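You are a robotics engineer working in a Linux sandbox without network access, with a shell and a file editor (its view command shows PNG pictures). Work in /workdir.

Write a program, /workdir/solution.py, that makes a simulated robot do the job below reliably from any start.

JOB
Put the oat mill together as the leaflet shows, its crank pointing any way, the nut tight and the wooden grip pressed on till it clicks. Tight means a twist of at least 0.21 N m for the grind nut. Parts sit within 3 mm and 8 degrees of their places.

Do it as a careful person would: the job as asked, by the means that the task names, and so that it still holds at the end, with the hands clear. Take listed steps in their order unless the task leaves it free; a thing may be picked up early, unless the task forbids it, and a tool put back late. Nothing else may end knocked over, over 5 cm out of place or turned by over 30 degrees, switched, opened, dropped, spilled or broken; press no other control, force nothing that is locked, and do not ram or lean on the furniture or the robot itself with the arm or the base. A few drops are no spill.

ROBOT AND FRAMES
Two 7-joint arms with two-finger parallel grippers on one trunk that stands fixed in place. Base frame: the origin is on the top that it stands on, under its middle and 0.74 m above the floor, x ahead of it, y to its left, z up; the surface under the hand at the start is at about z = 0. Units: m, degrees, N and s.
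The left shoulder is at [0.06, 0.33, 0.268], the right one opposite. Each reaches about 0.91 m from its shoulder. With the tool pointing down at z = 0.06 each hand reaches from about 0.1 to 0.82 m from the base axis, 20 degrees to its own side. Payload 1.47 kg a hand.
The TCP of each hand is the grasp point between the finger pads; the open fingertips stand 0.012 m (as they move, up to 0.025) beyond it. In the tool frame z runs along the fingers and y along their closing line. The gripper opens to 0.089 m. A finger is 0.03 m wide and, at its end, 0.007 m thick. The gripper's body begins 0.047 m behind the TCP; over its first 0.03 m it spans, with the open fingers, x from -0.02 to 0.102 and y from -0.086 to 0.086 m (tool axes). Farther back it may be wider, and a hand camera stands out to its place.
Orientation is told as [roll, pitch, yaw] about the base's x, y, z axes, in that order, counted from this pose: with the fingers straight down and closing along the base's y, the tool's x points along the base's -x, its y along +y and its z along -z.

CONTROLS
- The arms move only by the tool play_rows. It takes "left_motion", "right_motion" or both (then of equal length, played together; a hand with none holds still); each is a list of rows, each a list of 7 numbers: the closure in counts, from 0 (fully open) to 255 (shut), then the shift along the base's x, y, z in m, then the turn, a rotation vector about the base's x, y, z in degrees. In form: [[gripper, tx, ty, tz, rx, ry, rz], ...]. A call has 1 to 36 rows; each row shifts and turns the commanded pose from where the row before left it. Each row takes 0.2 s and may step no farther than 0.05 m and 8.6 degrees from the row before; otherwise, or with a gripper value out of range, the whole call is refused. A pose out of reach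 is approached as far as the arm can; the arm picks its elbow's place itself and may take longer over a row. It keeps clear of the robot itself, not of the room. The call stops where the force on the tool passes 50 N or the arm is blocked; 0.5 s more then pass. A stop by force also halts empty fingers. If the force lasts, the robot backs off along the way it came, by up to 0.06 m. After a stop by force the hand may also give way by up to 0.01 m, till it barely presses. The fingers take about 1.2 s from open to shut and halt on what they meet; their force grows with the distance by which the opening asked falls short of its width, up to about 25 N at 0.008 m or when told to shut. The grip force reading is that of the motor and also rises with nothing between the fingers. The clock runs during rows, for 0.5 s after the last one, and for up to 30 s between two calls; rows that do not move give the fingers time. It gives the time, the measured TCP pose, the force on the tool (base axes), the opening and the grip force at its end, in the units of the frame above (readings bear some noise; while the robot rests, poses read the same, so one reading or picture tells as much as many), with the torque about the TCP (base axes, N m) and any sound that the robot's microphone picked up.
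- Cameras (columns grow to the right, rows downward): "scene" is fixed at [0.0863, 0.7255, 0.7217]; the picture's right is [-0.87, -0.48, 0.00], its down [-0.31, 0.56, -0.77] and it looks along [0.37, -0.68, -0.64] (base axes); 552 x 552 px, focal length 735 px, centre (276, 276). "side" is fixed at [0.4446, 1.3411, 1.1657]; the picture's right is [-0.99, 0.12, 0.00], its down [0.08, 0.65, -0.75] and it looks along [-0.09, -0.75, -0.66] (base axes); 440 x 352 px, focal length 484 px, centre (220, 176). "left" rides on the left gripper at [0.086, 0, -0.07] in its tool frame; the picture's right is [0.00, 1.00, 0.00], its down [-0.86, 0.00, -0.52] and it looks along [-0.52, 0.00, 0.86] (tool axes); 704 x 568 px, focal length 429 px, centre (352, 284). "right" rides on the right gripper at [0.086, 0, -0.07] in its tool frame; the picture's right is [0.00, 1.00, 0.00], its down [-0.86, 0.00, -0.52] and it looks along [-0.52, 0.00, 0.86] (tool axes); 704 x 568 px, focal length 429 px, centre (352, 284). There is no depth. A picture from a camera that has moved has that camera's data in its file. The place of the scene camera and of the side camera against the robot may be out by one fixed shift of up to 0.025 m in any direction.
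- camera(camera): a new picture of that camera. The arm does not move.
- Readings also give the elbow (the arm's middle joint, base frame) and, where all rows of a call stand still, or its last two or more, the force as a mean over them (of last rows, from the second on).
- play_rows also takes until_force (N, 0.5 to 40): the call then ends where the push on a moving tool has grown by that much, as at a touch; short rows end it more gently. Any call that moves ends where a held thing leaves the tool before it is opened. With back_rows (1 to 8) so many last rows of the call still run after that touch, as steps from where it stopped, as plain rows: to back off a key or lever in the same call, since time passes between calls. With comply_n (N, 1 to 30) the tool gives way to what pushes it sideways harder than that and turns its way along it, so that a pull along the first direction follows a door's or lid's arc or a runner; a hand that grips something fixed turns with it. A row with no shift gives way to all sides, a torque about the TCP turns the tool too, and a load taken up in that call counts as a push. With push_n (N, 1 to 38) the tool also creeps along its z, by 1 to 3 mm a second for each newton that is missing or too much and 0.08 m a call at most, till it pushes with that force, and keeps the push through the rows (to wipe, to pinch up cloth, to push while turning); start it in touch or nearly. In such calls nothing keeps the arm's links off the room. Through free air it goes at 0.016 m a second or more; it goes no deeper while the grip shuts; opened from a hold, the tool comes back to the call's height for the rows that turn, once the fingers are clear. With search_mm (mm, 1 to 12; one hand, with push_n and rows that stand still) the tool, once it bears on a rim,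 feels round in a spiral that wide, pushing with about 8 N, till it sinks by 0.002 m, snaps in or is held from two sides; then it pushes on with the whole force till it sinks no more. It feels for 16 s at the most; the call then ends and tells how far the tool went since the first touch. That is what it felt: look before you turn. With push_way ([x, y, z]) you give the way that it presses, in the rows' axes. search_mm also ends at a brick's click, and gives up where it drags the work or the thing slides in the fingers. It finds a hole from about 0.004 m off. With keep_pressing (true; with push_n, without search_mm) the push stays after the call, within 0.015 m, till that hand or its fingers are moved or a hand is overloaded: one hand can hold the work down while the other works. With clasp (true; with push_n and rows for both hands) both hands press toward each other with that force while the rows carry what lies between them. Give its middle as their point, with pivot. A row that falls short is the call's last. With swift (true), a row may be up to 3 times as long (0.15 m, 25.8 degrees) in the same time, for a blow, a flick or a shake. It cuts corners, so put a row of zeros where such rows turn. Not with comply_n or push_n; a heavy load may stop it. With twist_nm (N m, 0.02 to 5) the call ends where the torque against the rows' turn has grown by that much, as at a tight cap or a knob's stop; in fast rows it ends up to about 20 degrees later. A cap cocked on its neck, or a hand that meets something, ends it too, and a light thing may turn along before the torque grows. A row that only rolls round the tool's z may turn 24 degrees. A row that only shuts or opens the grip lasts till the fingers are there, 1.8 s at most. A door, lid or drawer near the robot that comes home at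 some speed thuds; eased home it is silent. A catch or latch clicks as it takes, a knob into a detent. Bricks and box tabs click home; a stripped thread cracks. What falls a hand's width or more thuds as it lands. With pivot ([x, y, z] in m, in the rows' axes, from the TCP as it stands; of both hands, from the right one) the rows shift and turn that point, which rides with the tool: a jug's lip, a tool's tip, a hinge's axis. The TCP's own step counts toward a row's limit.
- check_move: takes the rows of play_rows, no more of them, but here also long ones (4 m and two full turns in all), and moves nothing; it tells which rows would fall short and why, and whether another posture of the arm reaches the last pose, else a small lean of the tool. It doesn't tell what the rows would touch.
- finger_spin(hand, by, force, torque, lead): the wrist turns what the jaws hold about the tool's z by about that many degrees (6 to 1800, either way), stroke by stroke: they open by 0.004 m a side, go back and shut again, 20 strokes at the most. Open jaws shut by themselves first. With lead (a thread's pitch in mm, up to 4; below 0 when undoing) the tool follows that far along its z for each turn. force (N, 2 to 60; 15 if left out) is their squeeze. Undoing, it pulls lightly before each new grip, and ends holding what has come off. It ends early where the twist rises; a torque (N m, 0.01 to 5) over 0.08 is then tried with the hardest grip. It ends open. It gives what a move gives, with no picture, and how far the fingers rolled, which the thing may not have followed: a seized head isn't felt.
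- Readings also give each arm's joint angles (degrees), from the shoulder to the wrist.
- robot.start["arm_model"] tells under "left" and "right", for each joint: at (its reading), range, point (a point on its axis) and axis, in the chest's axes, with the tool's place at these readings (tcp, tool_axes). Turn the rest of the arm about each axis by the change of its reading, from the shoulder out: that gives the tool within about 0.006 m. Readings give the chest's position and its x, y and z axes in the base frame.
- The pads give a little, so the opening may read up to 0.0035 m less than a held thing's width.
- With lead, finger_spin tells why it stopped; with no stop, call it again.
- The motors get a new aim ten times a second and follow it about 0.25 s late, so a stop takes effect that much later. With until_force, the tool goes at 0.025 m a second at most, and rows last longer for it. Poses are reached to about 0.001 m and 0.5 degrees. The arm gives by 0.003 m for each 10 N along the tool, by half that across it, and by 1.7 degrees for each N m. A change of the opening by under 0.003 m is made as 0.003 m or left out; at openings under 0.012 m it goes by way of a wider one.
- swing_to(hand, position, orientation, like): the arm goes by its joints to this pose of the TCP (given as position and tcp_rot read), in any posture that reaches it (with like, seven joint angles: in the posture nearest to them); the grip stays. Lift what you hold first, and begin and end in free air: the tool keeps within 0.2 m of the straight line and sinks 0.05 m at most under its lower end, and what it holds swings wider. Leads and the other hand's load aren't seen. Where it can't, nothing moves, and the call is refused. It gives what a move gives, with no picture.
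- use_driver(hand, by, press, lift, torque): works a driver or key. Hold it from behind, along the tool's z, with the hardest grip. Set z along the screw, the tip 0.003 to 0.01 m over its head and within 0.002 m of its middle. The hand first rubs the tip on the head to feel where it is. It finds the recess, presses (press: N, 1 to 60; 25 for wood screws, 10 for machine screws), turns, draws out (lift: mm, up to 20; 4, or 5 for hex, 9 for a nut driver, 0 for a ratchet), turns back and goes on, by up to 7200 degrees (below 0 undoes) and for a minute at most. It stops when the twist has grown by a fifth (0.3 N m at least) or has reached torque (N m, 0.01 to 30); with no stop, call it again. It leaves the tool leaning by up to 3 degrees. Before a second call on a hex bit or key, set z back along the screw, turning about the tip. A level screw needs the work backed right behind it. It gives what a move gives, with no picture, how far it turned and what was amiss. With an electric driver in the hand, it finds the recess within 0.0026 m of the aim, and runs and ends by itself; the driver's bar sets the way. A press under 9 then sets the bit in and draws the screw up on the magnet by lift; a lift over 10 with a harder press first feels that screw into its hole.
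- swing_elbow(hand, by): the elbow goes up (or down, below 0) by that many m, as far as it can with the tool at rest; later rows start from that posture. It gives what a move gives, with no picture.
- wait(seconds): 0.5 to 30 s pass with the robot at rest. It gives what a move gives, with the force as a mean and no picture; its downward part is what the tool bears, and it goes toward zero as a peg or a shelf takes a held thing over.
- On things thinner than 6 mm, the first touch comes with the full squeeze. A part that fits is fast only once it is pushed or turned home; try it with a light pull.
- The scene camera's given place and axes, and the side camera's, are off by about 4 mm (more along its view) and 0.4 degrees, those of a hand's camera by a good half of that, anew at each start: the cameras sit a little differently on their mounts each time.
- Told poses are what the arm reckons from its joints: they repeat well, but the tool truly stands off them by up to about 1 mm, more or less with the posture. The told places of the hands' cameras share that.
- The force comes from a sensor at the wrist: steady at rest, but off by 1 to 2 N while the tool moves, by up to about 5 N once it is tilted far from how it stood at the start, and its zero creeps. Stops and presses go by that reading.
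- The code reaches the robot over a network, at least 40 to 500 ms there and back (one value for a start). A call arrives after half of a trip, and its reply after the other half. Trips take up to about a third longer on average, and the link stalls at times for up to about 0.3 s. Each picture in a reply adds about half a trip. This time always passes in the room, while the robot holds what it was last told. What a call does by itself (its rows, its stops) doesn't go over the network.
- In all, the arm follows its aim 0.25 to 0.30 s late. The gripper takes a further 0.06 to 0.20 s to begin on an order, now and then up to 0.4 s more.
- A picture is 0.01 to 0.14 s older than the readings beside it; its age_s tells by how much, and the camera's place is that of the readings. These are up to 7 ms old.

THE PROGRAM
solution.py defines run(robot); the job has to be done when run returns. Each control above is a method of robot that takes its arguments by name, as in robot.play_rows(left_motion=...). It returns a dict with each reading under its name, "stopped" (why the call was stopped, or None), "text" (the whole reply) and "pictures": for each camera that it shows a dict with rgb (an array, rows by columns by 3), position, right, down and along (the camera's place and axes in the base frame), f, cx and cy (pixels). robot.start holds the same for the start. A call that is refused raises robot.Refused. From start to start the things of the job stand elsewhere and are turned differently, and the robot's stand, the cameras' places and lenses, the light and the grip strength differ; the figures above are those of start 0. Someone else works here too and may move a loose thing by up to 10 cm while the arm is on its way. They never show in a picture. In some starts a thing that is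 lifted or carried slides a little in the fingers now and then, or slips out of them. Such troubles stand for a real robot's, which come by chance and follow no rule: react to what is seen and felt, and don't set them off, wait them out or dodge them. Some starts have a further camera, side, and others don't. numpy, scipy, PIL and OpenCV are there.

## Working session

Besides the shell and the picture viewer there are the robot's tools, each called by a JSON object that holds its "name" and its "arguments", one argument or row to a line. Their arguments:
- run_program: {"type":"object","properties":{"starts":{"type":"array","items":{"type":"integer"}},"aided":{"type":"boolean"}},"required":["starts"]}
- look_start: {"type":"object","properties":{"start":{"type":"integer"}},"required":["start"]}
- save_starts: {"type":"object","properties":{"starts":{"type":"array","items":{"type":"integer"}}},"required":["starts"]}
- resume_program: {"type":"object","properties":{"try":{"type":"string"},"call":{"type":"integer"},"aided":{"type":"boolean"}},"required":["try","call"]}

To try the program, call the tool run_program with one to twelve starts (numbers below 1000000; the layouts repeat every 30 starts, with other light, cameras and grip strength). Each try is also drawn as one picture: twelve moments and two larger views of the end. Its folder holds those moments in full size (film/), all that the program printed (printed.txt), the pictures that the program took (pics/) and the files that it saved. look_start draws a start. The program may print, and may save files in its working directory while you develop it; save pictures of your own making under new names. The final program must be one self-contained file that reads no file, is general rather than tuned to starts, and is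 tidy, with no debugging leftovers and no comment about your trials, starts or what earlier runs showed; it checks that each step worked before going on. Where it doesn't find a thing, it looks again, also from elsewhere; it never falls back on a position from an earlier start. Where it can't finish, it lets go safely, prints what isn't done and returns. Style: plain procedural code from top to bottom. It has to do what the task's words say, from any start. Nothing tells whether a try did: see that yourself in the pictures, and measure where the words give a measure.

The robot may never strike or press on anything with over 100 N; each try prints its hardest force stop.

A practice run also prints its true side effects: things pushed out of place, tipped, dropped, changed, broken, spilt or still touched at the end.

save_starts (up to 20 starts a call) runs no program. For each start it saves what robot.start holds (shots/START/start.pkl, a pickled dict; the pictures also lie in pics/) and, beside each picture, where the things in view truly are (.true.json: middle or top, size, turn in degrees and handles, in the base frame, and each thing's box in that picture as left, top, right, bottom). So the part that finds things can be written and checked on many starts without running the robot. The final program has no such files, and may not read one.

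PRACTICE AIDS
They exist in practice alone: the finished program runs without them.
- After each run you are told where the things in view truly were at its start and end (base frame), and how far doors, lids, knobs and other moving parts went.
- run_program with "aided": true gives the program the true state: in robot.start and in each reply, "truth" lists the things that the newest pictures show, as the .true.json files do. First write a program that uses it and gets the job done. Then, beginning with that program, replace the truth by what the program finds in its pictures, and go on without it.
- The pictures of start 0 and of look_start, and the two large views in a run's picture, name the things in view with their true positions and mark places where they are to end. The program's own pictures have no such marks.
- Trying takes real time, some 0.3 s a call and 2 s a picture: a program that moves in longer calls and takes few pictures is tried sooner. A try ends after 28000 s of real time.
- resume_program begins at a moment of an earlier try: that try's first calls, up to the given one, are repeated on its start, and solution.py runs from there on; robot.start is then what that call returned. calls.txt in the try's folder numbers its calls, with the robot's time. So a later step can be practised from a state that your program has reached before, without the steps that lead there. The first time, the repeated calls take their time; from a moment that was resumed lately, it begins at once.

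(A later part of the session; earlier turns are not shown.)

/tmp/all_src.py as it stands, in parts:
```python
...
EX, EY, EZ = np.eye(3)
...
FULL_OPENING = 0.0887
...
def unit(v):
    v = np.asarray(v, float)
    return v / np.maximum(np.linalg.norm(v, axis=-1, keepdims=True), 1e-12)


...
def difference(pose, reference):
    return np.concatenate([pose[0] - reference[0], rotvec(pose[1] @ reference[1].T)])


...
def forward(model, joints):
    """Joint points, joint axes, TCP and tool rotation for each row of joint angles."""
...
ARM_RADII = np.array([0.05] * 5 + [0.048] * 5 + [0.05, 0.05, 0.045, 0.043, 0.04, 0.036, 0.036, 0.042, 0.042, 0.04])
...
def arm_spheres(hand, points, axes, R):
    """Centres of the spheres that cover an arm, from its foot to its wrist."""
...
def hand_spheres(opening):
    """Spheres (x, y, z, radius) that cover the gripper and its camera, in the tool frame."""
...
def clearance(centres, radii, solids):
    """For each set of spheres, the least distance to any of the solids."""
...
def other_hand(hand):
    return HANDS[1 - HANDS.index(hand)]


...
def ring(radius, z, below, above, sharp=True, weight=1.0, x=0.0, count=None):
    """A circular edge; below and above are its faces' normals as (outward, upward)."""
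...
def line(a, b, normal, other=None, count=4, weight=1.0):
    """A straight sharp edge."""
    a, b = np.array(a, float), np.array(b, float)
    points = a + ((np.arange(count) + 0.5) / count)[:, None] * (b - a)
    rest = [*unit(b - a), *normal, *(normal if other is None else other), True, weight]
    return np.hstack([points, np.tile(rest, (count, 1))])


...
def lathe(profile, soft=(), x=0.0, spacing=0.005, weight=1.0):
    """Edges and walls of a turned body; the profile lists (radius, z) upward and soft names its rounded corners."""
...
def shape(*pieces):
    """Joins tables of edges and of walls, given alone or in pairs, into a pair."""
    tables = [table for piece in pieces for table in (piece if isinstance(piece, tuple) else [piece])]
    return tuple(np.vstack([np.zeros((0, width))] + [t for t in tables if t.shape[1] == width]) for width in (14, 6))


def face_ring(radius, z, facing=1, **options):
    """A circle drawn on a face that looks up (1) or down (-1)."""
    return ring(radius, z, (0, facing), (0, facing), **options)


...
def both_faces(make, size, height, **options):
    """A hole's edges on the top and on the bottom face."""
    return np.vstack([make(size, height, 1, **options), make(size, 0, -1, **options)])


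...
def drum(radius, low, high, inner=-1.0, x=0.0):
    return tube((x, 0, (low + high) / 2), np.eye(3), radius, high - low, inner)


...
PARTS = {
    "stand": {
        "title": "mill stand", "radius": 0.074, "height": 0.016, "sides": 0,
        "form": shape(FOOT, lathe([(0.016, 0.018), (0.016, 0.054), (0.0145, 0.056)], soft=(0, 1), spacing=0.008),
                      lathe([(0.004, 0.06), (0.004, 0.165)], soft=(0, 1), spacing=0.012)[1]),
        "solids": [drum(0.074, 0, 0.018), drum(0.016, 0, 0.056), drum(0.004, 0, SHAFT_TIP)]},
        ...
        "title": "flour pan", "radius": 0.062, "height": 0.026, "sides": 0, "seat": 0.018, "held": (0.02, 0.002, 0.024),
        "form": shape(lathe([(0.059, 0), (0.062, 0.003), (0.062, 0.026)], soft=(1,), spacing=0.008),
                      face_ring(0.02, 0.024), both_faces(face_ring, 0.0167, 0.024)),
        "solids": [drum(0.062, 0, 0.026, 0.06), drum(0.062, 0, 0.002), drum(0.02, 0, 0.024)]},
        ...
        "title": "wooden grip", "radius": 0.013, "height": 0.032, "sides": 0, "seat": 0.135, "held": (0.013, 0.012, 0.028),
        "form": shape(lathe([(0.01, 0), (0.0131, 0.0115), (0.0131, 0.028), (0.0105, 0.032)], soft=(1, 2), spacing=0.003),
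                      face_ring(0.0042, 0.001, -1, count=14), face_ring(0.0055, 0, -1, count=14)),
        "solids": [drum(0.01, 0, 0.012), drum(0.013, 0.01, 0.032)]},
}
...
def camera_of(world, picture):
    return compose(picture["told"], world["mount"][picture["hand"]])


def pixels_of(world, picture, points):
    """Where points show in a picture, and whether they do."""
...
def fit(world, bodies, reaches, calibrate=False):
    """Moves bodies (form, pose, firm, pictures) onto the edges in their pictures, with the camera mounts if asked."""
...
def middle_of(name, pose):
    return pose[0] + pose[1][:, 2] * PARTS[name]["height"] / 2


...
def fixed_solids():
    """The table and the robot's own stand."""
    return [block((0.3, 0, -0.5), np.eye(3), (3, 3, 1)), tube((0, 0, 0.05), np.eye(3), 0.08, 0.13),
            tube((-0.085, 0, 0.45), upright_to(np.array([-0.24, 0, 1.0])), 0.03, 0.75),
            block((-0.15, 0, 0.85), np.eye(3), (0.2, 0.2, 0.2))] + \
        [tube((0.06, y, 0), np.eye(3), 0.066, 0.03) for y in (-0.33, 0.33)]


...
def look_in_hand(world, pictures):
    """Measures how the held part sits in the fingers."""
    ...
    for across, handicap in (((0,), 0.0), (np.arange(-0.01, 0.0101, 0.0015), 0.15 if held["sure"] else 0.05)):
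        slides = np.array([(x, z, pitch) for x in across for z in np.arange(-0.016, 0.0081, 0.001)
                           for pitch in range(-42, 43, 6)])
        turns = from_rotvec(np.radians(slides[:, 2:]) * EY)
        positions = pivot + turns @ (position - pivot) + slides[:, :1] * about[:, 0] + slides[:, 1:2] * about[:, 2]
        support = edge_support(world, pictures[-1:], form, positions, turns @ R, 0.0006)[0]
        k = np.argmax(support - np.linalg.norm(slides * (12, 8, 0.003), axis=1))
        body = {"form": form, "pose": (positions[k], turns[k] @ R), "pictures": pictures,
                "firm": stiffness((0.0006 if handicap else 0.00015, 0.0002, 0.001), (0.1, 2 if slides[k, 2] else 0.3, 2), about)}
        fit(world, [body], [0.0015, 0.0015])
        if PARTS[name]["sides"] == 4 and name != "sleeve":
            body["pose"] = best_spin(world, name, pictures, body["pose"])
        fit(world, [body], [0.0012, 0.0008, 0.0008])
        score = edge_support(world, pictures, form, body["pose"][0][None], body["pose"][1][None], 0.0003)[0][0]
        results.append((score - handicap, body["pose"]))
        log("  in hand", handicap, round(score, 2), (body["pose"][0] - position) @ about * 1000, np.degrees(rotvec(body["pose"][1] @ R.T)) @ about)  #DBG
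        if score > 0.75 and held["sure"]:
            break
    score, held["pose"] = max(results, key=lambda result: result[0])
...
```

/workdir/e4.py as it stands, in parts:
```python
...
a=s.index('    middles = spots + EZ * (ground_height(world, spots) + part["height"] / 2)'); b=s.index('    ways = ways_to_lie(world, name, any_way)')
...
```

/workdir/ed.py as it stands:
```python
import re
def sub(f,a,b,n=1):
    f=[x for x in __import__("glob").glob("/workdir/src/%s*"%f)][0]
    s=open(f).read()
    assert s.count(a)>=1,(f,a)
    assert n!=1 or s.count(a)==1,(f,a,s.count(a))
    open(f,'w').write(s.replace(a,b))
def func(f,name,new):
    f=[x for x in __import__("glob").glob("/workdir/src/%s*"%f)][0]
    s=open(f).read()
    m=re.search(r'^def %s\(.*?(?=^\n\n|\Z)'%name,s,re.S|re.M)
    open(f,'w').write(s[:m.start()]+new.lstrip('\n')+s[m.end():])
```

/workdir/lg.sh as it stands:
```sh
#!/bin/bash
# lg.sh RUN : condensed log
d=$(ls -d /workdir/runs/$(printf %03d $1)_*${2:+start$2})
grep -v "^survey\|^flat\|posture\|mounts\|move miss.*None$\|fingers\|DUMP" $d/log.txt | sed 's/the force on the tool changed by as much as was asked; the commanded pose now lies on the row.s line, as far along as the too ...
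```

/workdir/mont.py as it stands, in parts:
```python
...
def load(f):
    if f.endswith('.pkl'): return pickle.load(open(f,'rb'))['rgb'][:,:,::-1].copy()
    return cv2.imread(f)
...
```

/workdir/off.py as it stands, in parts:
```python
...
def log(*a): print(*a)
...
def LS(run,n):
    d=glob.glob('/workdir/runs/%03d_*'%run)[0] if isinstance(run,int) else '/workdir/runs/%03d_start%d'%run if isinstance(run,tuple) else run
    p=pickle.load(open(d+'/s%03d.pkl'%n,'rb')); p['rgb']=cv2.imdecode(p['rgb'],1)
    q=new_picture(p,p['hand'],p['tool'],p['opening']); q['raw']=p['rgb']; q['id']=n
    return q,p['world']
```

```bash
cd /workdir && cat > t_c.py <<'E'
exec(open('off.py').read())
w=pickle.load(open('runs/026_start8/world_collar.pkl','rb'))
def gaps(hand,q,qo,op=FULL_OPENING):
    P,A,tcp,R=forward(w['model'][hand],q); L=arm_spheres(hand,P,A,R)[0]
    b=hand_spheres(op); H=b[:,:3]@R[0].T+tcp[0]
    mine=np.vstack([L,H]); rm=np.concatenate([ARM_RADII,b[:,3]])
    o=other_hand(hand)
    P2,A2,t2,R2=forward(w['model'][o],qo); L2=arm_spheres(o,P2,A2,R2)[0]; b2=hand_spheres(FULL_OPENING); H2=b2[:,:3]@R2[0].T+t2[0]
    its=np.vstack([L2,H2]); ri=np.concatenate([ARM_RADII,b2[:,3]])
    D=np.linalg.norm(mine[:,None]-its[None],axis=2)-rm[:,None]-ri[None]
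    out=[]
    for _ in range(4):
        i,j=np.unravel_index(D.argmin(),D.shape); out.append((int(i) if i<20 else tuple(b[i-20].round(3).tolist()),int(j),round(float(D[i,j]),3))); D[i,:]=1
    fs=[round(float(clearance(mine[None,5:],rm[5:],[s])[0]),3) for s in fixed_solids()]
    print(tcp[0].round(3),R[0][:,2].round(2),R[0][:,0].round(2),out,fs)
qo=np.array([26,-45,-8,139,-23,90,102.])
for q in ([36,42,48,104,-19,25,106],[55,33,27,104,13,25,84],[83,30,-5,102,42,31,66]): gaps('left',np.array(q,float),qo)
E
python3 t_c.py; python3 - <<'E'
import cv2
im=cv2.imread('/workdir/runs/027_start8/film.png'); print(im.shape); cv2.imwrite('/workdir/v/a.png',im[-im.shape[0]*2//5:])
E
```

```text
[ 0.151 -0.318  0.116] [-0.24 -0.43 -0.87] [ 0.89  0.26 -0.37] [((-0.049, 0.007, -0.092, 0.012), 3, 0.017), ((-0.049, -0.007, -0.092, 0.012), 3, 0.018), ((-0.012, -0.048, 0.009, 0.004), 1, 0.022), ((-0.012, -0.048, 0.001, 0.004), 1, 0.027)] [0.085, 0.172, 0.199, 1.0, 0.076, 0.205]
[ 0.148 -0.318  0.117] [-0.24 -0.42 -0.87] [ 0.9   0.25 -0.37] [((-0.049, 0.007, -0.092, 0.012), 3, 0.015), ((-0.049, -0.007, -0.092, 0.012), 3, 0.016), ((-0.012, -0.048, 0.009, 0.004), 1, 0.021), ((-0.012, -0.048, 0.001, 0.004), 1, 0.026)] [0.086, 0.171, 0.175, 1.0, 0.076, 0.205]
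[ 0.154 -0.318  0.121] [-0.23 -0.44 -0.87] [ 0.9   0.26 -0.36] [((-0.049, 0.007, -0.092, 0.012), 3, 0.02), ((-0.049, -0.007, -0.092, 0.012), 3, 0.02), ((-0.012, -0.048, 0.009, 0.004), 1, 0.025), ((-0.012, -0.048, 0.001, 0.004), 1, 0.03)] [0.09, 0.175, 0.126, 1.0, 0.081, 0.205]
(1000, 1280, 3)
```

View /workdir/v/a.png

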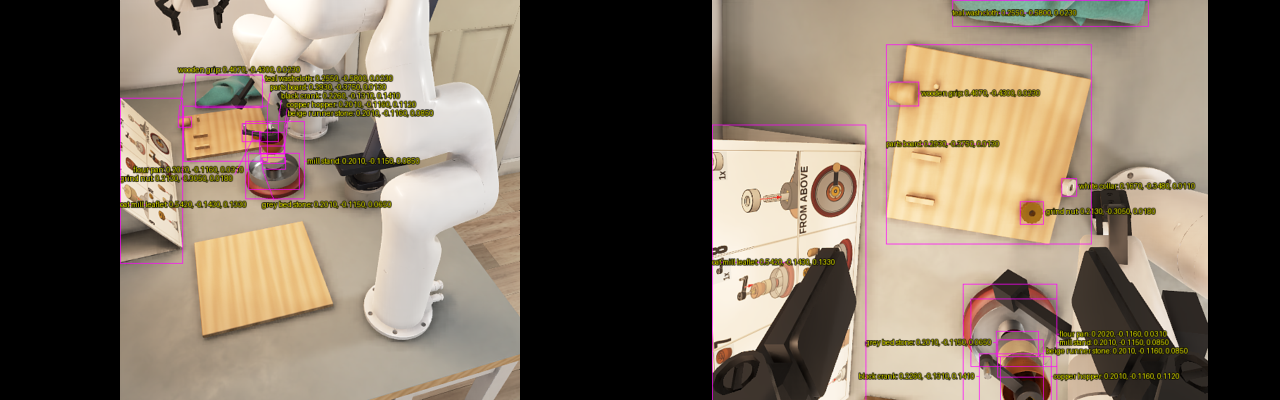

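```bash
cd /workdir && W=180 ./lg.sh 26 6 | awk '/===== grip/{f=1} f' | grep -v "picture\|  mill\|lower\|fitting room" | head -70
```

```text
===== grip t 850.4
 look at grip 0.66 [ 313.1 -375.6 23.1] [-0.9 0.43 0.05] 150.7 moved 7.3 ERR [2.7 0.2 0.8] tilt 87/82
 on shaft [(0.0, 135.0), (0.0, 135.0)]
 look at grip 0.47 [ 312.8 -375.3 22.4] [-0.91 0.41 0.07] 152.3 moved 0.5 ERR [2.3 0.4 0.5] tilt 85/82
 look at grip 0.61 [ 309.4 -376.4 21.9] [-0.91 0.42 -0.01] -23.2 moved 4.5 ERR [-1.2 -0.7 -1.3] tilt 90/82
 grasp grip left (195, 50, True) direct False 8.87 of 24 total 11.3 [ 61. 37. 15. 95. -75. 29. -67.] 0.0887
 look at grip 0.61 [ 310.6 -376.1 19.3] [-0.91 0.4 0.06] 155.3 moved 1.8 ERR [-0.1 -0.7 -2.8] tilt 86/82
 look at grip 0.6 [ 310.1 -375.9 19.6] [-0.9 0.42 0.1 ] 155.3 moved 1.3 ERR [-0.3 -0.1 -1.7] tilt 83/82
 look at grip 0.66 [ 312.6 -375.5 22.4] [-0.91 0.42 0.06] 152.4 moved 3.2 ERR [2. 0.2 0.4] tilt 86/82
 look at grip 0.5 [ 312.4 -375.4 22.1] [-0.91 0.42 0.07] 152.5 moved 0.3 ERR [1.9 0.3 0.2] tilt 86/82
 look at grip 0.64 [ 309. -376.4 22.5] [-0.91 0.42 0.01] 155.1 moved 3.7 ERR [-1.5 -0.6 -0.3] tilt 89/82
 grasp grip left (195, 50, True) direct False 8.59 of 24 total 10.89 [ 90. 38. -21. 98. -40. 14. -87.] 0.0887
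 look at grip 0.63 [ 310.7 -376.3 19.2] [-0.91 0.4 0.04] 155.3 moved 3.3 ERR [ 0. -0.8 -3.2] tilt 87/82
 look at grip 0.59 [ 310.3 -376.3 18.9] [-0.9 0.43 0.1 ] 155.3 moved 0.9 ERR [-0.1 -0.5 -2.5] tilt 84/82
 look at grip 0.75 [ 313.4 -375.6 23.1] [-0.91 0.42 0.05] 152.2 moved 4.5 ERR [2.9 0.1 0.9] tilt 87/82
 on shaft [(0.0, 135.0), (0.0, 135.0)]
 look at grip 0.49 [ 313.1 -375.5 22.5] [-0.91 0.42 0.06] 152.9 moved 0.6 ERR [2.6 0.2 0.4] tilt 86/82
 look at grip 0.62 [ 309. -376.1 22.5] [-0.91 0.42 -0. ] -24.9 moved 4.7 ERR [-1.5 -0.3 -0.6] tilt 90/82
 grasp grip left (195, 50, True) direct False 8.71 of 24 total 11.15 [ 37. 47. 49. 94. -93. 45. -66.] 0.0887
 look at grip 0.6 [ 310.5 -376.3 19.7] [-0.91 0.42 0.05] 155.1 moved 2.4 ERR [-0. -0.5 -2.5] tilt 86/82
 look at grip 0.6 [ 310.1 -375.8 19.7] [-0.9 0.43 0.11] 154.9 moved 1.1 ERR [-0.3 -0. -1.5] tilt 83/82
 look at grip 0.68 [ 311.1 -374.4 16.5] [-0.82 0.36 0.45] 149.7 moved 3.2 ERR [2. 0.4 0.6] tilt 63/82
 on shaft [(0.0, 135.0), (0.0, 135.0)]
 look at grip 0.49 [ 312.3 -375.1 21.4] [-0.9 0.42 0.09] 152.5 moved 0.7 ERR [ 1.8 0.6 -0.1] tilt 84/82
 look at grip 0.6 [ 308.8 -376.2 22.4] [-0.9 0.43 0.01] 154.8 moved 4.0 ERR [-1.7 -0.4 -0.5] tilt 89/82
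 grasp grip left (195, 60, True) direct False 8.95 of 24 total 11.14 [ 65. 37. 8. 94. -41. 24. -97.] 0.0887
 look at grip 0.6 [ 310.1 -376.3 19.9] [-0.91 0.42 0.05] 152.8 moved 2.3 ERR [-0.4 -0.6 -2.4] tilt 87/82
 look at grip 0.57 [ 309.6 -376. 20.1] [-0.89 0.44 0.11] 152.2 moved 1.4 ERR [-0.7 0. -1.2] tilt 83/82
 at grasp fell short 0.71 [-1.1 -0.4 -0.2]
 grasp grip left (195, 50, True) direct False 8.44 of 31 total 10.22 [ 91. 39. -23. 97. -14. 16. -111.] 0.0887
 look at grip 0.59 [ 309.9 -375.2 20.2] [-0.92 0.39 0.08] 161.0 moved 0.2 ERR [-0.7 0. -1.5] tilt 85/82
 look at grip 0.59 [ 309.7 -375.2 20.1] [-0.9 0.41 0.12] 159.5 moved 0.5 ERR [-0.8 0.3 -1. ] tilt 83/82
 look at grip 0.68 [ 312.4 -375.2 21.6] [-0.9 0.42 0.09] 152.5 moved 3.0 ERR [2. 0.5 0. ] tilt 84/82
 look at grip 0.5 [ 312. -374.9 20.9] [-0.9 0.41 0.12] 153.3 moved 0.5 ERR [ 1.5 0.7 -0.2] tilt 83/82
 look at grip 0.6 [ 309.2 -376.3 22.3] [-0.91 0.42 -0.01] -28.9 moved 3.5 ERR [-1.3 -0.6 -0.9] tilt 90/82
 grasp grip left (195, 60, True) direct False 9.13 of 24 total 11.53 [ 101. 42. -33. 97. 14. 17. -133.] 0.0887
 look at grip 0.62 [ 310.4 -376.5 19.5] [-0.91 0.42 0.05] 152.8 moved 2.2 ERR [-0.1 -0.8 -2.7] tilt 87/82
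 look at grip 0.59 [ 310.4 -376.2 19.1] [-0.9 0.42 0.1 ] 154.0 moved 0.5 ERR [ 0. -0.5 -2.4] tilt 84/82
 look at grip 0.68 [ 313.2 -375.5 22.9] [-0.9 0.42 0.06] 152.4 moved 4.3 ERR [2.7 0.3 0.8] tilt 86/82
 on shaft [(0.0, 135.0), (0.0, 135.0)]
 look at grip 0.49 [ 312.2 -374.9 21.1] [-0.91 0.41 0.11] 153.9 moved 1.5 ERR [ 1.7 0.7 -0.2] tilt 83/82
 look at grip 0.62 [ 309.1 -376.3 22.9] [-0.91 0.42 -0.01] -27.9 moved 4.3 ERR [-1.4 -0.5 -0.3] tilt 90/82
 grasp grip left (195, 40, True) direct False 8.53 of 24 total 12.13 [ 91. 38. -21. 97. -76. 20. -52.] 0.0887
 look at grip 0.63 [ 310.3 -376.2 19.6] [-0.91 0.41 0.06] 156.1 moved 2.3 ERR [-0.3 -0.7 -2.4] tilt 86/82
 look at grip 0.6 [ 310.1 -376.2 19.6] [-0.9 0.43 0.09] 155.8 moved 0.6 ERR [-0.3 -0.3 -1.9] tilt 84/82
 look at grip 0.66 [ 311.1 -374.2 16.2] [-0.82 0.36 0.45] 149.7 moved 3.3 ERR [2. 0.5 0.4] tilt 63/82
 on shaft [(0.0, 135.0), (0.0, 135.0)]
 look at grip 0.46 [ 312.3 -374.9 21.1] [-0.91 0.41 0.07] 152.6 moved 1.2 ERR [ 1.7 0.6 -0.8] tilt 85/82
 look at grip 0.63 [ 309.3 -376.2 21.9] [-0.91 0.42 0.02] 153.1 moved 3.6 ERR [-1.3 -0.5 -0.7] tilt 88/82
 grasp grip left (180, 60, True) direct False 7.81 of 24 total 11.66 [ 60. 50. 28. 71. -55. 56. -99.] 0.0887
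 look at grip 0.59 [ 309.8 -375.9 20. ] [-0.9 0.43 0.1 ] 154.8 moved 1.0 ERR [-0.6 -0.1 -1.4] tilt 84/82
 look at grip 0.55 [ 309.8 -375.3 20.3] [-0.9 0.42 0.11] 154.8 moved 0.6 ERR [-0.6 0.4 -1. ] tilt 83/82
 look at grip 0.69 [ 313.2 -375.5 22.7] [-0.91 0.42 0.05] 152.2 moved 3.7 ERR [2.7 0.2 0.5] tilt 87/82
 look at grip 0.51 [ 312.7 -375.4 21.6] [-0.9 0.42 0.06] 152.6 moved 1.1 ERR [ 2.2 0.4 -0.5] tilt 86/82
 look at grip 0.61 [ 309.1 -376. 22.4] [-0.91 0.42 -0.01] -29.7 moved 4.3 ERR [-1.4 -0.3 -0.8] tilt 90/82
 grasp grip left (15, -50, True) direct False 10.2 of 24 total 12.33 [ 68. 36. 5. 95. -69. 24. 111.] 0.0887
 look at grip 0.7 [ 309.6 -375.7 21.1] [-0.91 0.4 0.01] 154.6 moved 1.1 ERR [-1. -0.2 -1.8] tilt 89/82
 look at grip 0.71 [ 309.6 -375.2 21.1] [-0.91 0.4 0.06] 153.1 moved 0.9 ERR [-1. 0.3 -1. ] tilt 86/82
 look at grip 0.71 [ 311.4 -374.7 20.1] [-0.9 0.41 0.13] 152.8 moved 2.1 ERR [ 1. 0.9 -0.7] tilt 82/82
 look at grip 0.52 [ 310.8 -374.5 18.8] [-0.9 0.41 0.14] 153.0 moved 1.4 ERR [ 0.3 1. -2. ] tilt 82/82
 look at grip 0.6 [ 309.2 -375.7 20.2] [-0.9 0.41 0.12] 152.6 moved 2.5 ERR [-1.2 -0.2 -0.8] tilt 82/82
 grasp grip left (15, -50, True) direct False 9.71 of 32 total 11.67 [ 80. 37. -10. 95. -33. 21. 84.] 0.0887
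 look at grip 0.68 [ 309.7 -375.6 19.6] [-0.91 0.4 0.11] 152.1 moved 1.0 ERR [-0.8 -0.2 -1.7] tilt 83/82
 look at grip 0.69 [ 309.6 -375.4 20. ] [-0.91 0.4 0.11] 152.3 moved 0.6 ERR [-0.9 0.1 -1.2] tilt 83/82
 look at grip 0.66 [ 312.9 -375.3 22.3] [-0.91 0.41 0.06] 151.3 moved 3.6 ERR [2.4 0.3 0.3] tilt 86/82
 look at grip 0.5 [ 311.9 -374.9 21. ] [-0.9 0.41 0.14] 153.7 moved 1.0 ERR [1.5 0.7 0.2] tilt 82/82
 look at grip 0.61 [ 275.8 -360.2 16.7] [ 0.84 -0.41 0.36] -30.6 moved 9.4 ERR [-6.8 2.2 -0.5] tilt 68/82
 grasp grip right (15, -10, True) direct True 3.09 of 60 total 4.55 [ 38. 36. -64. 122. 22. 105. 147.] 0.0887
 look at grip 0.63 [ 310. -375.6 20.7] [-0.91 0.4 0.08] 153.5 moved 6.7 ERR [-0.6 -0.2 -1. ] tilt 85/82
 look at grip 0.65 [ 313.1 -375.6 22.8] [-0.91 0.42 0.06] 152.4 moved 3.6 ERR [2.6 0.1 0.7] tilt 86/82
```

```bash
cd /workdir && for s in 5 6; do W=180 ./lg.sh 26 $s | awk '/===== bed/{exit} 1' | head -32; done
```

```text
 picture 1 left t 2.3 cpu 0 06:32:39
 picture 2 left t 5.1 cpu 1 06:32:42
 picture 3 left t 7.8 cpu 1 06:32:46
 picture 4 right t 13.4 cpu 1 06:32:53
 picture 5 right t 16.1 cpu 1 06:32:57
 picture 6 right t 18.9 cpu 1 06:33:01
===== pan t 18.9
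 grasp pan left (255, 30, True) direct True 3.17 of 446 total 3.39 [ 20. -6. -10. 143. -43. 49. 116.] 0.0887
 picture 7 left t 41.0 cpu 21 06:34:22
 look at pan 0.9 [459.3 355.9 9.9] [-0. 0. 1.] 0.0 moved 1.3 ERR [ 0.3 -0.1 -0.1] tilt 0/0
 picture 8 left t 44.8 cpu 24 06:34:30
 look at pan 0.9 [459.5 356.4 10. ] [-0. -0. 1.] 0.0 moved 0.5 ERR [ 0.5 0.4 -0. ] tilt 0/0
 picture 9 left t 51.1 cpu 26 06:34:40
 at grasp None 0.85 [-0.1 0. -0.1]
 closed 0.0389 [0.2 0.2 0. ] hold [-15.2596 0. 36.0167] was y 0.09907008595683164
 lifted 0.0383 [ 0. 0.1 -2.1]
 fitting room 0.0021 lean 30.1
 picture 10 left t 61.0 cpu 27 06:35:06
 picture 11 left t 63.4 cpu 27 06:35:11
 in hand 0.0 0.4 [ 0.0962 0.2911 -3.5773] [-0.0263 0.2712 0.0495]
 in hand 0.15 0.44 [ 0.7734 0.4463 -2.9178] [ 0.2579 -7.5867 3.8283]
 mill [(0.44, array([ 0.4, 0.9, -0. ])), (0.39, array([ 1.9, 3. , -0. ]))]
 aim stand 0.39 [409.9873 -21.9299 1.5311] [ 0.1663 0.5859 -0.0912] 0.2 0.0
 lower 0.113 None [ 0.1 0. -2.5] [410.0922 -22.3245 62.0777]
 lower 0.011 r11: TOUCH [ 0.5 1.3 -2. ] [409.6573 -22.0927 50.477 ]
 lower 0.0285 r3: TOUCH [ 0.2 0. -2.2] [410.0207 -22.1436 50.1699]
 lower 0.0282 r3: TOUCH [ 0.1 0. -2.3] [410.0207 -21.8436 49.9699]
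 lower 0.028 r3: TOUCH [ 0.2 -0.1 -2.5] [410.2207 -21.8436 49.9699]
 lower 0.028 r3: TOUCH [ 0.2 -0.2 -2.5] [410.2937 -21.2417 49.6846]
 fitting room 0.0023 lean 29.8
 picture 12 left t 88.2 cpu 28 06:36:09
 picture 13 left t 89.8 cpu 28 06:36:13
 picture 1 left t 2.3 cpu 0 06:32:39
 picture 2 left t 5.7 cpu 1 06:32:43
 picture 3 left t 9.2 cpu 1 06:32:48
 picture 4 right t 13.4 cpu 1 06:32:53
 picture 5 right t 16.7 cpu 1 06:32:58
 picture 6 right t 20.2 cpu 1 06:33:02
===== pan t 20.2
 grasp pan left (270, 30, True) direct True 3.02 of 445 total 3.47 [-11. -27. 30. 159. -20. 54. 118.] 0.0887
 picture 7 left t 42.7 cpu 21 06:34:26
 look at pan 0.9 [337.4 343.5 9.8] [ 0. -0. 1.] 0.0 moved 1.6 ERR [ 0.4 -0.5 -0.2] tilt 0/0
 picture 8 left t 47.4 cpu 24 06:34:34
 look at pan 0.91 [337.8 343.5 9.9] [-0. -0. 1.] 0.0 moved 0.4 ERR [ 0.8 -0.5 -0.1] tilt 0/0
 picture 9 left t 55.0 cpu 26 06:34:44
 at grasp None 0.86 [ 0. 0.2 -0.1]
 closed 0.0394 [ 0. 0.5 -0.2] hold [-11.0847 0. 36.5236] was y -0.09923688954771581
 lifted 0.0394 [ 0.1 -0.2 -2.3]
 fitting room 0.0018 lean 29.9
 picture 10 left t 66.4 cpu 27 06:35:07
 picture 11 left t 69.4 cpu 27 06:35:14
 in hand 0.0 0.7 [0.2951 0.1153 2.1829] [ 0.0491 0.871 -0.2511]
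 in hand 0.15 0.81 [1.2957 0.1428 0.9716] [ 0.0608 -0.8883 0.1622]
 mill [(0.41, array([ 1.6, -0.6, 0. ])), (0.31, array([ 1.5, -0.6, 0. ]))]
 aim stand 0.3 [349.1748 -58.6413 0.6436] [ 0.4384 -0.1142 0.47 ] -0.0 0.0
 lower 0.1129 None [-0.2 -0.5 -2. ] [349.2285 -58.3417 61.742 ]
 lower 0.011 None [-1.3 -0.5 -1.4] [349.1288 -58.6152 47.8421]
 lower 0.0258 None [-2.5 -1. -0.9] [348.6288 -58.9152 22.6421]
 lower 0.0076 r4: TOUCH [-1.2 -0.7 -2. ] [348.8286 -58.855 20.242 ]
 lower 0.0052 r3: TOUCH [-0.8 -0.5 -1.8] [348.9286 -58.855 20.242 ]
 lower 0.0052 r3: TOUCH [-0.7 -0.3 -1.9] [348.9286 -58.955 20.242 ]
 lower 0.0052 r4: TOUCH [-1.1 -0.4 -1.6] [348.8286 -58.655 20.242 ]
 fitting room -0.0002 lean 29.0
MISHAP the flour pan can't be put on with this hold
```

```bash
cd /workdir && python3 - <<'E'
import cv2,glob,numpy as np
fs=['runs/026_start5/o011_pan_hand.jpg','runs/026_start6/o011_pan_hand.jpg','runs/026_start8/o011_pan_hand.jpg','runs/026_start0/o011_pan_hand.jpg']
g=sorted(glob.glob('runs/026_start6/o*_grip*.jpg'))
fs+=g[:4]
for s in (0,1,2,3): fs+=sorted(glob.glob('runs/026_start%d/o*_grip_hand.jpg'%s))[-1:]
print(fs)
ims=[cv2.imread(f) for f in fs]
cv2.imwrite('v/a.png',np.vstack([np.hstack(ims[i:i+4]) for i in (0,4,8)]))
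E
```

```text
['runs/026_start5/o011_pan_hand.jpg', 'runs/026_start6/o011_pan_hand.jpg', 'runs/026_start8/o011_pan_hand.jpg', 'runs/026_start0/o011_pan_hand.jpg', 'runs/026_start6/o075_grip.jpg', 'runs/026_start6/o076_grip.jpg', 'runs/026_start6/o077_grip.jpg', 'runs/026_start6/o078_grip.jpg', 'runs/026_start0/o087_grip_hand.jpg', 'runs/026_start1/o083_grip_hand.jpg', 'runs/026_start2/o068_grip_hand.jpg', 'runs/026_start3/o087_grip_hand.jpg']
```

View /workdir/v/a.png

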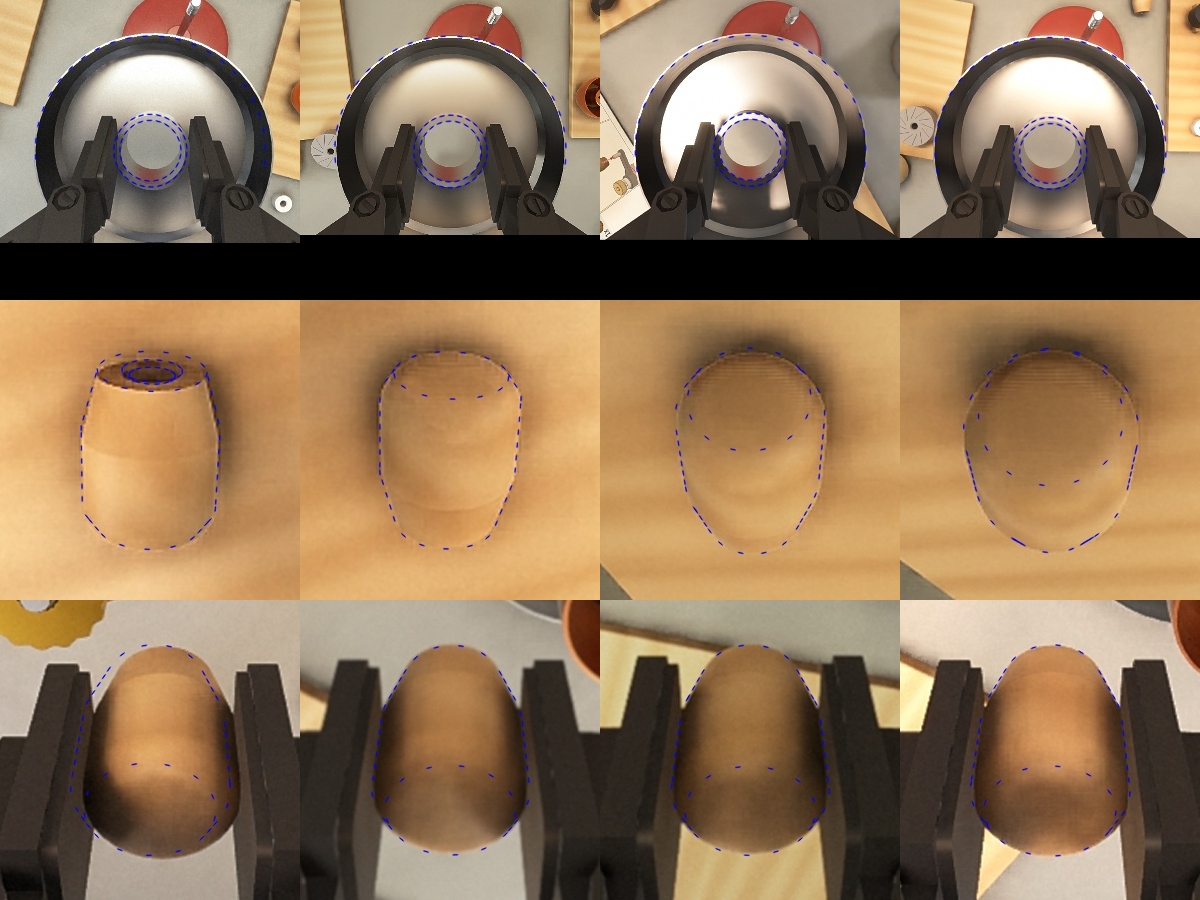

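```bash
cd /workdir && cat > t_d.py <<'E'
exec(open('off.py').read())
import re
# rectified views: the plane through the grip's axis that faces the camera
ims=[]
for s in (0,1,2,3,4,5,6):
    L=open('runs/026_start%d/log.txt'%s).read().split('===== grip')[1]
    ids=[int(x) for x in re.findall(r'picture (\d+)',L)][:5]
    best=None
    for n in ids[:-1]:
        p,w=LS((26,s),n); _,w2=LS((26,s),n+1)
        if 'grip' not in w2['poses'] or w2['held']: continue
        pose=w2['poses']['grip']; cam=camera_of(w2,p)[0]; ray=unit(cam-middle_of('grip',pose)); c=abs(ray@pose[1][:,2])
        if best is None or c<best[0]: best=(c,p,w2,pose,ray,n)
    c,p,w,pose,ray,n=best
    ax=pose[1][:,2]; u=unit(np.cross(ax,ray))
    k=10000
    U,V=np.meshgrid((np.arange(360)-180)/k,(np.arange(440)-60)/k)
    pts=pose[0]+U[...,None]*u+V[...,None]*ax
    px=pixels_of(w,p,pts)[0].astype(np.float32)
    im=cv2.remap(p['raw'][:,:,::-1].copy(),px,None,cv2.INTER_CUBIC)
    im=np.clip((im-im.mean((0,1)))*2.5+140,0,255).astype(np.uint8)
    for r,z in [(0.01,0),(0.0131,0.0115),(0.0131,0.028),(0.0105,0.032)]:
        for sg in (-1,1): cv2.circle(im,(int(180+sg*r*k),int(60+z*k)),2,(255,0,0),-1)
    cv2.putText(im,'%d %d %.2f'%(s,n,c),(5,20),0,0.6,(0,0,255),2); ims.append(im[::-1][::-1])
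ims.append(ims[0]*0)
cv2.imwrite('v/a.png',np.vstack([np.hstack(ims[:4]),np.hstack(ims[4:8])]))
E
python3 t_d.py
```

```text
(no output)
```

View /workdir/v/a.png

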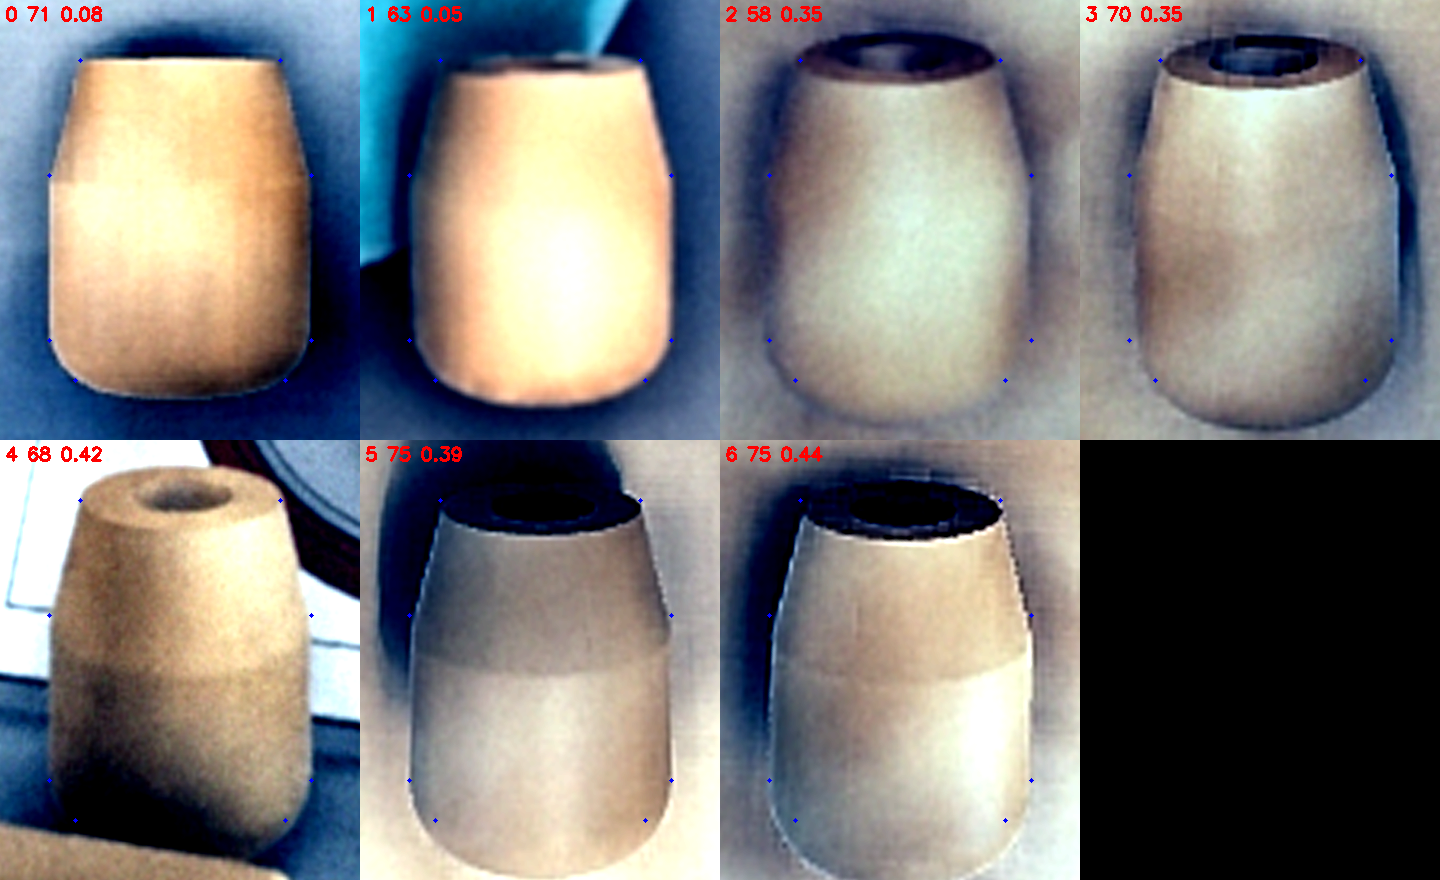

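```bash
cd /workdir && cat > t_d.py <<'E'
exec(open('off.py').read())
rows=[]
for s,n in ((5,8),(0,8),(8,8),(5,9)):
    p,w=LS((26,s),n); _,w2=LS((26,s),9)
    pose=w2['poses']['pan']; ims=[]
    for z in (0.026,0.002):
        k=10000
        A,Rr=np.meshgrid(np.radians(np.arange(0,360,1.0)),0.066-np.arange(140)/k)
        pts=pose[0]+np.stack([Rr*np.cos(A),Rr*np.sin(A),z+0*A],-1)
        im=cv2.remap(p['raw'][:,:,::-1].copy(),pixels_of(w2,p,pts)[0].astype(np.float32),None,cv2.INTER_CUBIC)
        for r in (0.062,0.06,0.057,0.054): cv2.line(im,(0,int(round((0.066-r)*k))),(20,int(round((0.066-r)*k))),(255,0,0),1)
        ims.append(im)
    for z in (0.024,0.0):
        A,Rr=np.meshgrid(np.radians(np.arange(0,360,1.0)),0.026-np.arange(140)/k)
        pts=pose[0]+np.stack([Rr*np.cos(A),Rr*np.sin(A),z+0*A],-1)
        im=cv2.remap(p['raw'][:,:,::-1].copy(),pixels_of(w2,p,pts)[0].astype(np.float32),None,cv2.INTER_CUBIC)
        for r in (0.02,0.0167): cv2.line(im,(0,int(round((0.026-r)*k))),(20,int(round((0.026-r)*k))),(255,0,0),1)
        ims.append(im)
    rows.append(np.hstack(ims))
cv2.imwrite('v/a.png',np.vstack(rows))
E
python3 t_d.py
```

```text
(no output)
```

View /workdir/v/a.png

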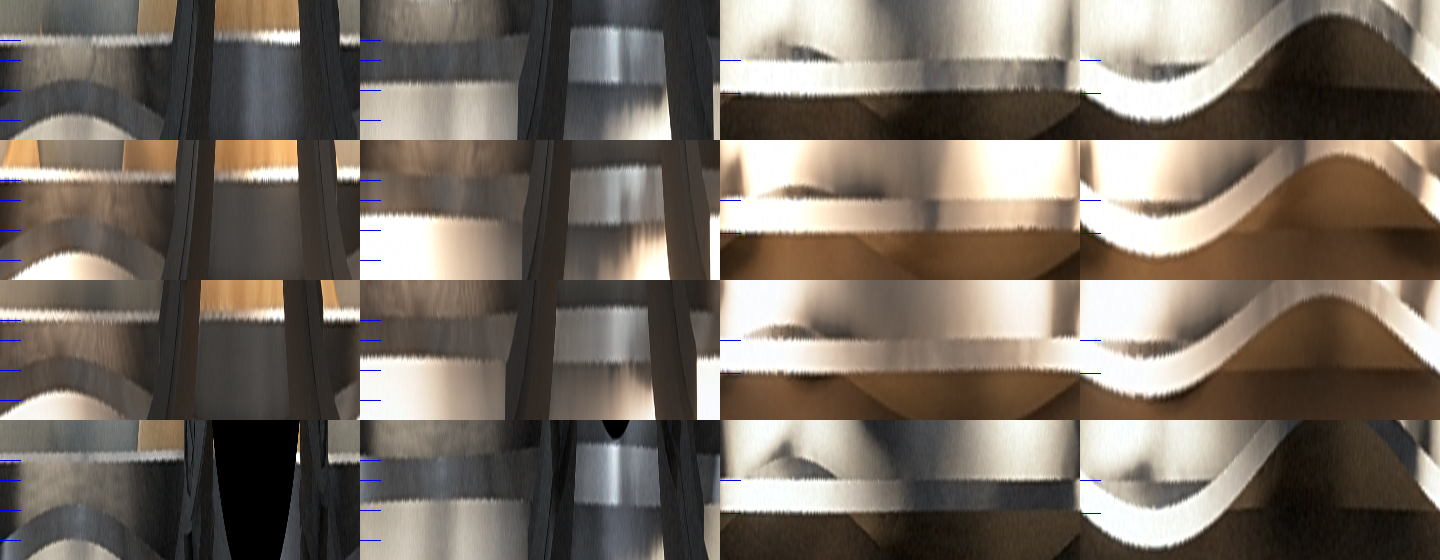

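```bash
cd /workdir && cat > t_e.py <<'E'
exec(open('off.py').read())
import re,sys
def log(*a): pass
def show(*a): pass
tot=[]
for s in (0,1,2,3,4,5,6,8):
    L=open('runs/026_start%d/log.txt'%s).read()
    out=[]
    for m in re.finditer(r'picture (\d+) [^\n]*\n(?:[^\n]*move miss[^\n]*\n)*  picture (\d+) [^\n]*\n  in hand',L):
        a,b=int(m[1]),int(m[2])
        p,w=LS((26,s),a); q,w=LS((26,s),b)
        before=w['held']['pose']; sc=look_in_hand(w,[p,q]); d=difference(w['held']['pose'],before)
        R=before[1]; about=np.stack([np.cross(EY, R[:, 2]), EY, R[:, 2]], 1)
        x=d[:3]@about*1000
        out.append('%s %.2f(%.1f %.1f %.1f %.0f)'%(w['held']['name'][:3],sc,*x,np.degrees(d[4]))); tot.append(sc)
    print(s,' '.join(out))
print(np.mean(tot))
E
python3 t_e.py
python3 - <<'E'
from ed import *
sub('p2','''        "form": shape(lathe([(0.059, 0), (0.062, 0.003), (0.062, 0.026)], soft=(1,), spacing=0.008),
                      face_ring(0.02, 0.024), both_faces(face_ring, 0.0167, 0.024)),''','''        "form": shape(lathe([(0.059, 0), (0.0625, 0.004), (0.0625, 0.026)], soft=(1,), spacing=0.008),
                      face_ring(0.0616, 0.026), ring(0.058, 0.002, (-1, 0.1), (-1, 0.1)),
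                      face_ring(0.02, 0.024), both_faces(face_ring, 0.0167, 0.024)),''')
sub('p2','''lathe([(0.01, 0), (0.0131, 0.0115), (0.0131, 0.028), (0.0105, 0.032)], soft=(1, 2), spacing=0.003),
''','''lathe([(0.01, 0), (0.013, 0.0128), (0.013, 0.028), (0.0119, 0.0308), (0.009, 0.032)],
                            soft=(1, 2, 3, 4), spacing=0.003),
''')
sub('p2','face_ring(0.0055, 0, -1, count=14)','face_ring(0.0052, 0, -1, count=14)')
sub('p2','[drum(0.01, 0, 0.012), drum(0.013, 0.01, 0.032)]','[drum(0.01, 0, 0.013), drum(0.013, 0.012, 0.029), drum(0.0105, 0.02, 0.032)]')
sub('p5','''0.0006 if handicap else 0.00015, 0.0002, 0.001)''','''0.0006 if handicap else 0.00025, 0.0008, 0.001)''')
sub('p5','''        fit(world, [body], [0.0015, 0.0015])
        if PARTS''','''        fit(world, [body], [0.0025, 0.002, 0.0015])
        if PARTS''')
E
python3 t_e.py
```

```text
0 pan 0.71(-1.2 -0.8 0.6 3) pan 0.76(-0.2 -0.3 0.4 -1) bed 0.60(0.8 0.2 -0.6 -5) sle 0.92(-0.1 0.4 -0.6 0) run 0.73(0.1 -0.1 -0.9 0) hop 0.87(-0.2 0.6 0.2 -0) cra 0.71(0.3 1.0 0.5 -0) col 0.67(0.2 1.1 0.6 0) nut 0.67(0.5 -0.5 -0.2 0) gri 0.40(0.3 0.1 -1.6 -0)
1 pan 0.81(0.3 0.4 -0.4 0) bed 0.81(0.3 0.8 -0.4 -0) sle 0.93(-0.0 -0.5 0.3 1) run 0.65(-0.0 1.1 0.3 0) hop 0.86(-0.2 -0.6 0.1 0) cra 0.74(-0.2 -0.7 0.3 -0) col 0.71(0.1 0.5 0.8 1) nut 0.61(0.2 0.7 -0.3 0) gri 0.74(0.3 -0.7 -0.6 1)
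2 pan 0.77(0.4 -0.1 -1.6 -1) bed 0.71(0.3 -0.2 -0.5 0) sle 0.93(0.1 -0.0 0.6 0) run 0.84(0.4 0.2 -1.3 0) hop 0.85(-0.4 0.1 1.3 0) cra 0.74(-0.3 0.3 0.8 -0) col 0.67(0.1 0.5 0.2 -0) nut 0.67(0.4 0.5 -0.4 0) gri 0.72(0.4 0.5 0.4 0)
3 pan 0.71(0.9 -0.2 -0.9 -1) bed 0.84(0.1 -0.1 0.1 -0) sle 0.93(-0.1 -0.0 0.9 0) run 0.84(0.1 -1.2 0.3 0) hop 0.79(-0.0 -0.2 1.1 0) cra 0.71(0.3 -0.3 0.7 -0) col 0.74(0.0 -0.0 0.2 1) nut 0.60(-0.0 -0.3 0.9 0) gri 0.71(0.1 -0.4 -0.5 0)
4 pan 0.76(0.1 0.6 -1.8 -0) bed 0.78(0.2 0.7 -0.9 -0) sle 0.94(0.4 -0.2 0.2 1) run 0.87(0.1 0.9 -1.0 0) hop 0.85(0.4 -0.5 0.7 0) cra 0.61(0.3 -0.4 0.1 0) col 0.70(0.2 -0.4 -0.2 0) nut 0.69(0.5 0.4 -0.3 0) gri 0.74(0.3 -0.1 -0.6 1)
5 pan 0.40(0.1 0.3 -3.6 0) pan 0.41(-2.5 0.4 -1.3 7) pan 0.36(-0.3 0.2 -3.7 -0) bed 0.77(-0.1 1.5 1.7 -0) bed 0.78(0.2 -0.1 0.3 -1) sle 0.91(-0.1 0.8 0.1 0) run 0.88(0.4 1.1 1.5 1) hop 0.80(-0.0 0.7 0.5 0) cra 0.70(0.1 0.3 0.3 -0) col 0.61(-0.0 0.3 0.3 -0) nut 0.68(0.3 0.4 0.0 -0) gri 0.75(0.2 0.5 -0.7 1)
6 pan 0.70(0.3 0.1 2.2 1) pan 0.79(-0.2 0.1 1.7 -1) bed 0.83(0.1 0.2 0.6 -0) sle 0.92(-0.1 -0.6 0.5 0) run 0.89(-0.2 0.1 1.6 -0) hop 0.73(0.2 -0.7 1.2 0) cra 0.71(-0.1 -0.5 -0.6 -1) col 0.77(0.1 -1.0 -0.8 0) nut 0.59(0.1 0.1 0.5 -1) gri 0.77(0.5 0.1 0.0 1)
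8 pan 0.80(0.0 0.4 1.3 -1) bed 0.83(0.2 0.4 0.5 -0) sle 0.92(0.1 0.6 0.7 -0) run 0.91(-0.1 0.2 0.6 -0) hop 0.80(-0.0 0.6 0.4 0) cra 0.72(-0.3 0.6 1.1 -0)
0.7478491127254517
0 pan 0.76(-0.3 -1.0 0.2 0) pan 0.80(0.6 -0.3 0.1 -3) bed 0.60(0.7 0.2 -0.4 -4) sle 0.92(-0.1 0.6 -0.6 0) run 0.73(0.1 -0.1 -0.8 0) hop 0.87(-0.5 0.7 0.5 0) cra 0.70(1.0 1.2 -0.0 -0) col 0.69(0.6 1.3 0.2 0) nut 0.70(1.2 -0.6 -0.7 -0) gri 0.50(-3.6 0.0 0.6 13)
1 pan 0.82(0.4 0.6 -1.2 0) bed 0.82(0.3 0.9 -0.5 -0) sle 0.93(0.0 -0.7 0.3 1) run 0.70(0.1 1.4 0.4 0) hop 0.85(-0.5 -0.8 0.3 0) cra 0.74(-0.3 -0.7 0.4 -0) col 0.73(0.1 0.6 0.8 1) nut 0.60(0.3 0.8 -0.3 0) gri 0.90(0.5 -0.7 -1.1 0)
2 pan 0.76(-0.1 -0.0 -1.5 1) bed 0.71(0.3 -0.3 -0.6 -0) sle 0.92(0.2 -0.1 0.5 0) run 0.85(0.5 0.2 -1.4 0) hop 0.85(-0.5 0.2 1.4 0) cra 0.74(-0.4 0.3 0.8 -0) col 0.66(0.2 0.5 0.1 -0) nut 0.70(0.9 0.5 -0.8 -0) gri 0.86(0.5 0.5 0.1 0)
3 pan 0.75(0.4 -0.2 -0.5 -1) bed 0.84(0.1 -0.1 0.1 -0) sle 0.93(-0.2 -0.0 1.0 0) run 0.84(0.1 -1.3 0.3 0) hop 0.79(-0.0 -0.2 1.2 0) cra 0.72(0.7 -0.4 0.4 -0) col 0.74(-0.1 -0.1 0.2 1) nut 0.59(0.1 -0.3 0.8 0) gri 0.88(0.1 -0.4 -0.6 0)
4 pan 0.76(-0.0 0.8 -2.1 0) bed 0.78(0.3 0.8 -1.0 -0) sle 0.94(0.9 -0.2 -0.2 1) run 0.88(0.2 1.0 -1.1 0) hop 0.85(0.5 -0.5 0.7 0) cra 0.62(0.6 -0.4 -0.2 -0) col 0.70(0.3 -0.4 -0.6 0) nut 0.71(1.2 0.5 -1.0 0) gri 0.84(0.3 -0.1 -0.8 0)
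5 pan 0.62(1.4 1.3 1.6 -5) pan 0.45(-0.2 0.3 0.6 0) pan 0.43(-0.1 0.4 -2.9 -1) bed 0.79(-0.0 1.6 1.5 -0) bed 0.78(0.2 -0.1 0.3 -1) sle 0.92(-0.2 1.1 0.2 0) run 0.88(0.7 1.2 1.2 0) hop 0.79(-0.2 0.8 0.6 0) cra 0.70(0.2 0.4 0.2 -0) col 0.61(-0.1 0.3 0.3 -0) nut 0.68(0.5 0.4 -0.2 -0) gri 0.92(0.2 0.5 -0.7 0)
6 pan 0.80(0.7 0.1 1.2 0) pan 0.81(-0.7 0.1 1.7 0) bed 0.83(0.1 0.2 0.6 -0) sle 0.92(-0.1 -0.8 0.4 0) run 0.89(-0.3 0.1 1.6 -0) hop 0.76(0.2 -0.9 1.0 1) cra 0.73(-0.7 -0.6 -0.2 -1) col 0.77(0.2 -1.1 -1.1 0) nut 0.59(0.3 0.1 0.3 -1) gri 0.91(0.5 0.1 -0.2 0)
8 pan 0.82(-0.4 0.2 1.4 0) bed 0.83(0.2 0.4 0.4 -0) sle 0.90(0.2 0.8 0.5 0) run 0.91(-0.1 0.3 0.6 -0) hop 0.81(-0.2 0.8 0.6 0) cra 0.72(-0.4 0.6 1.1 -0)
0.7721976725397073
```

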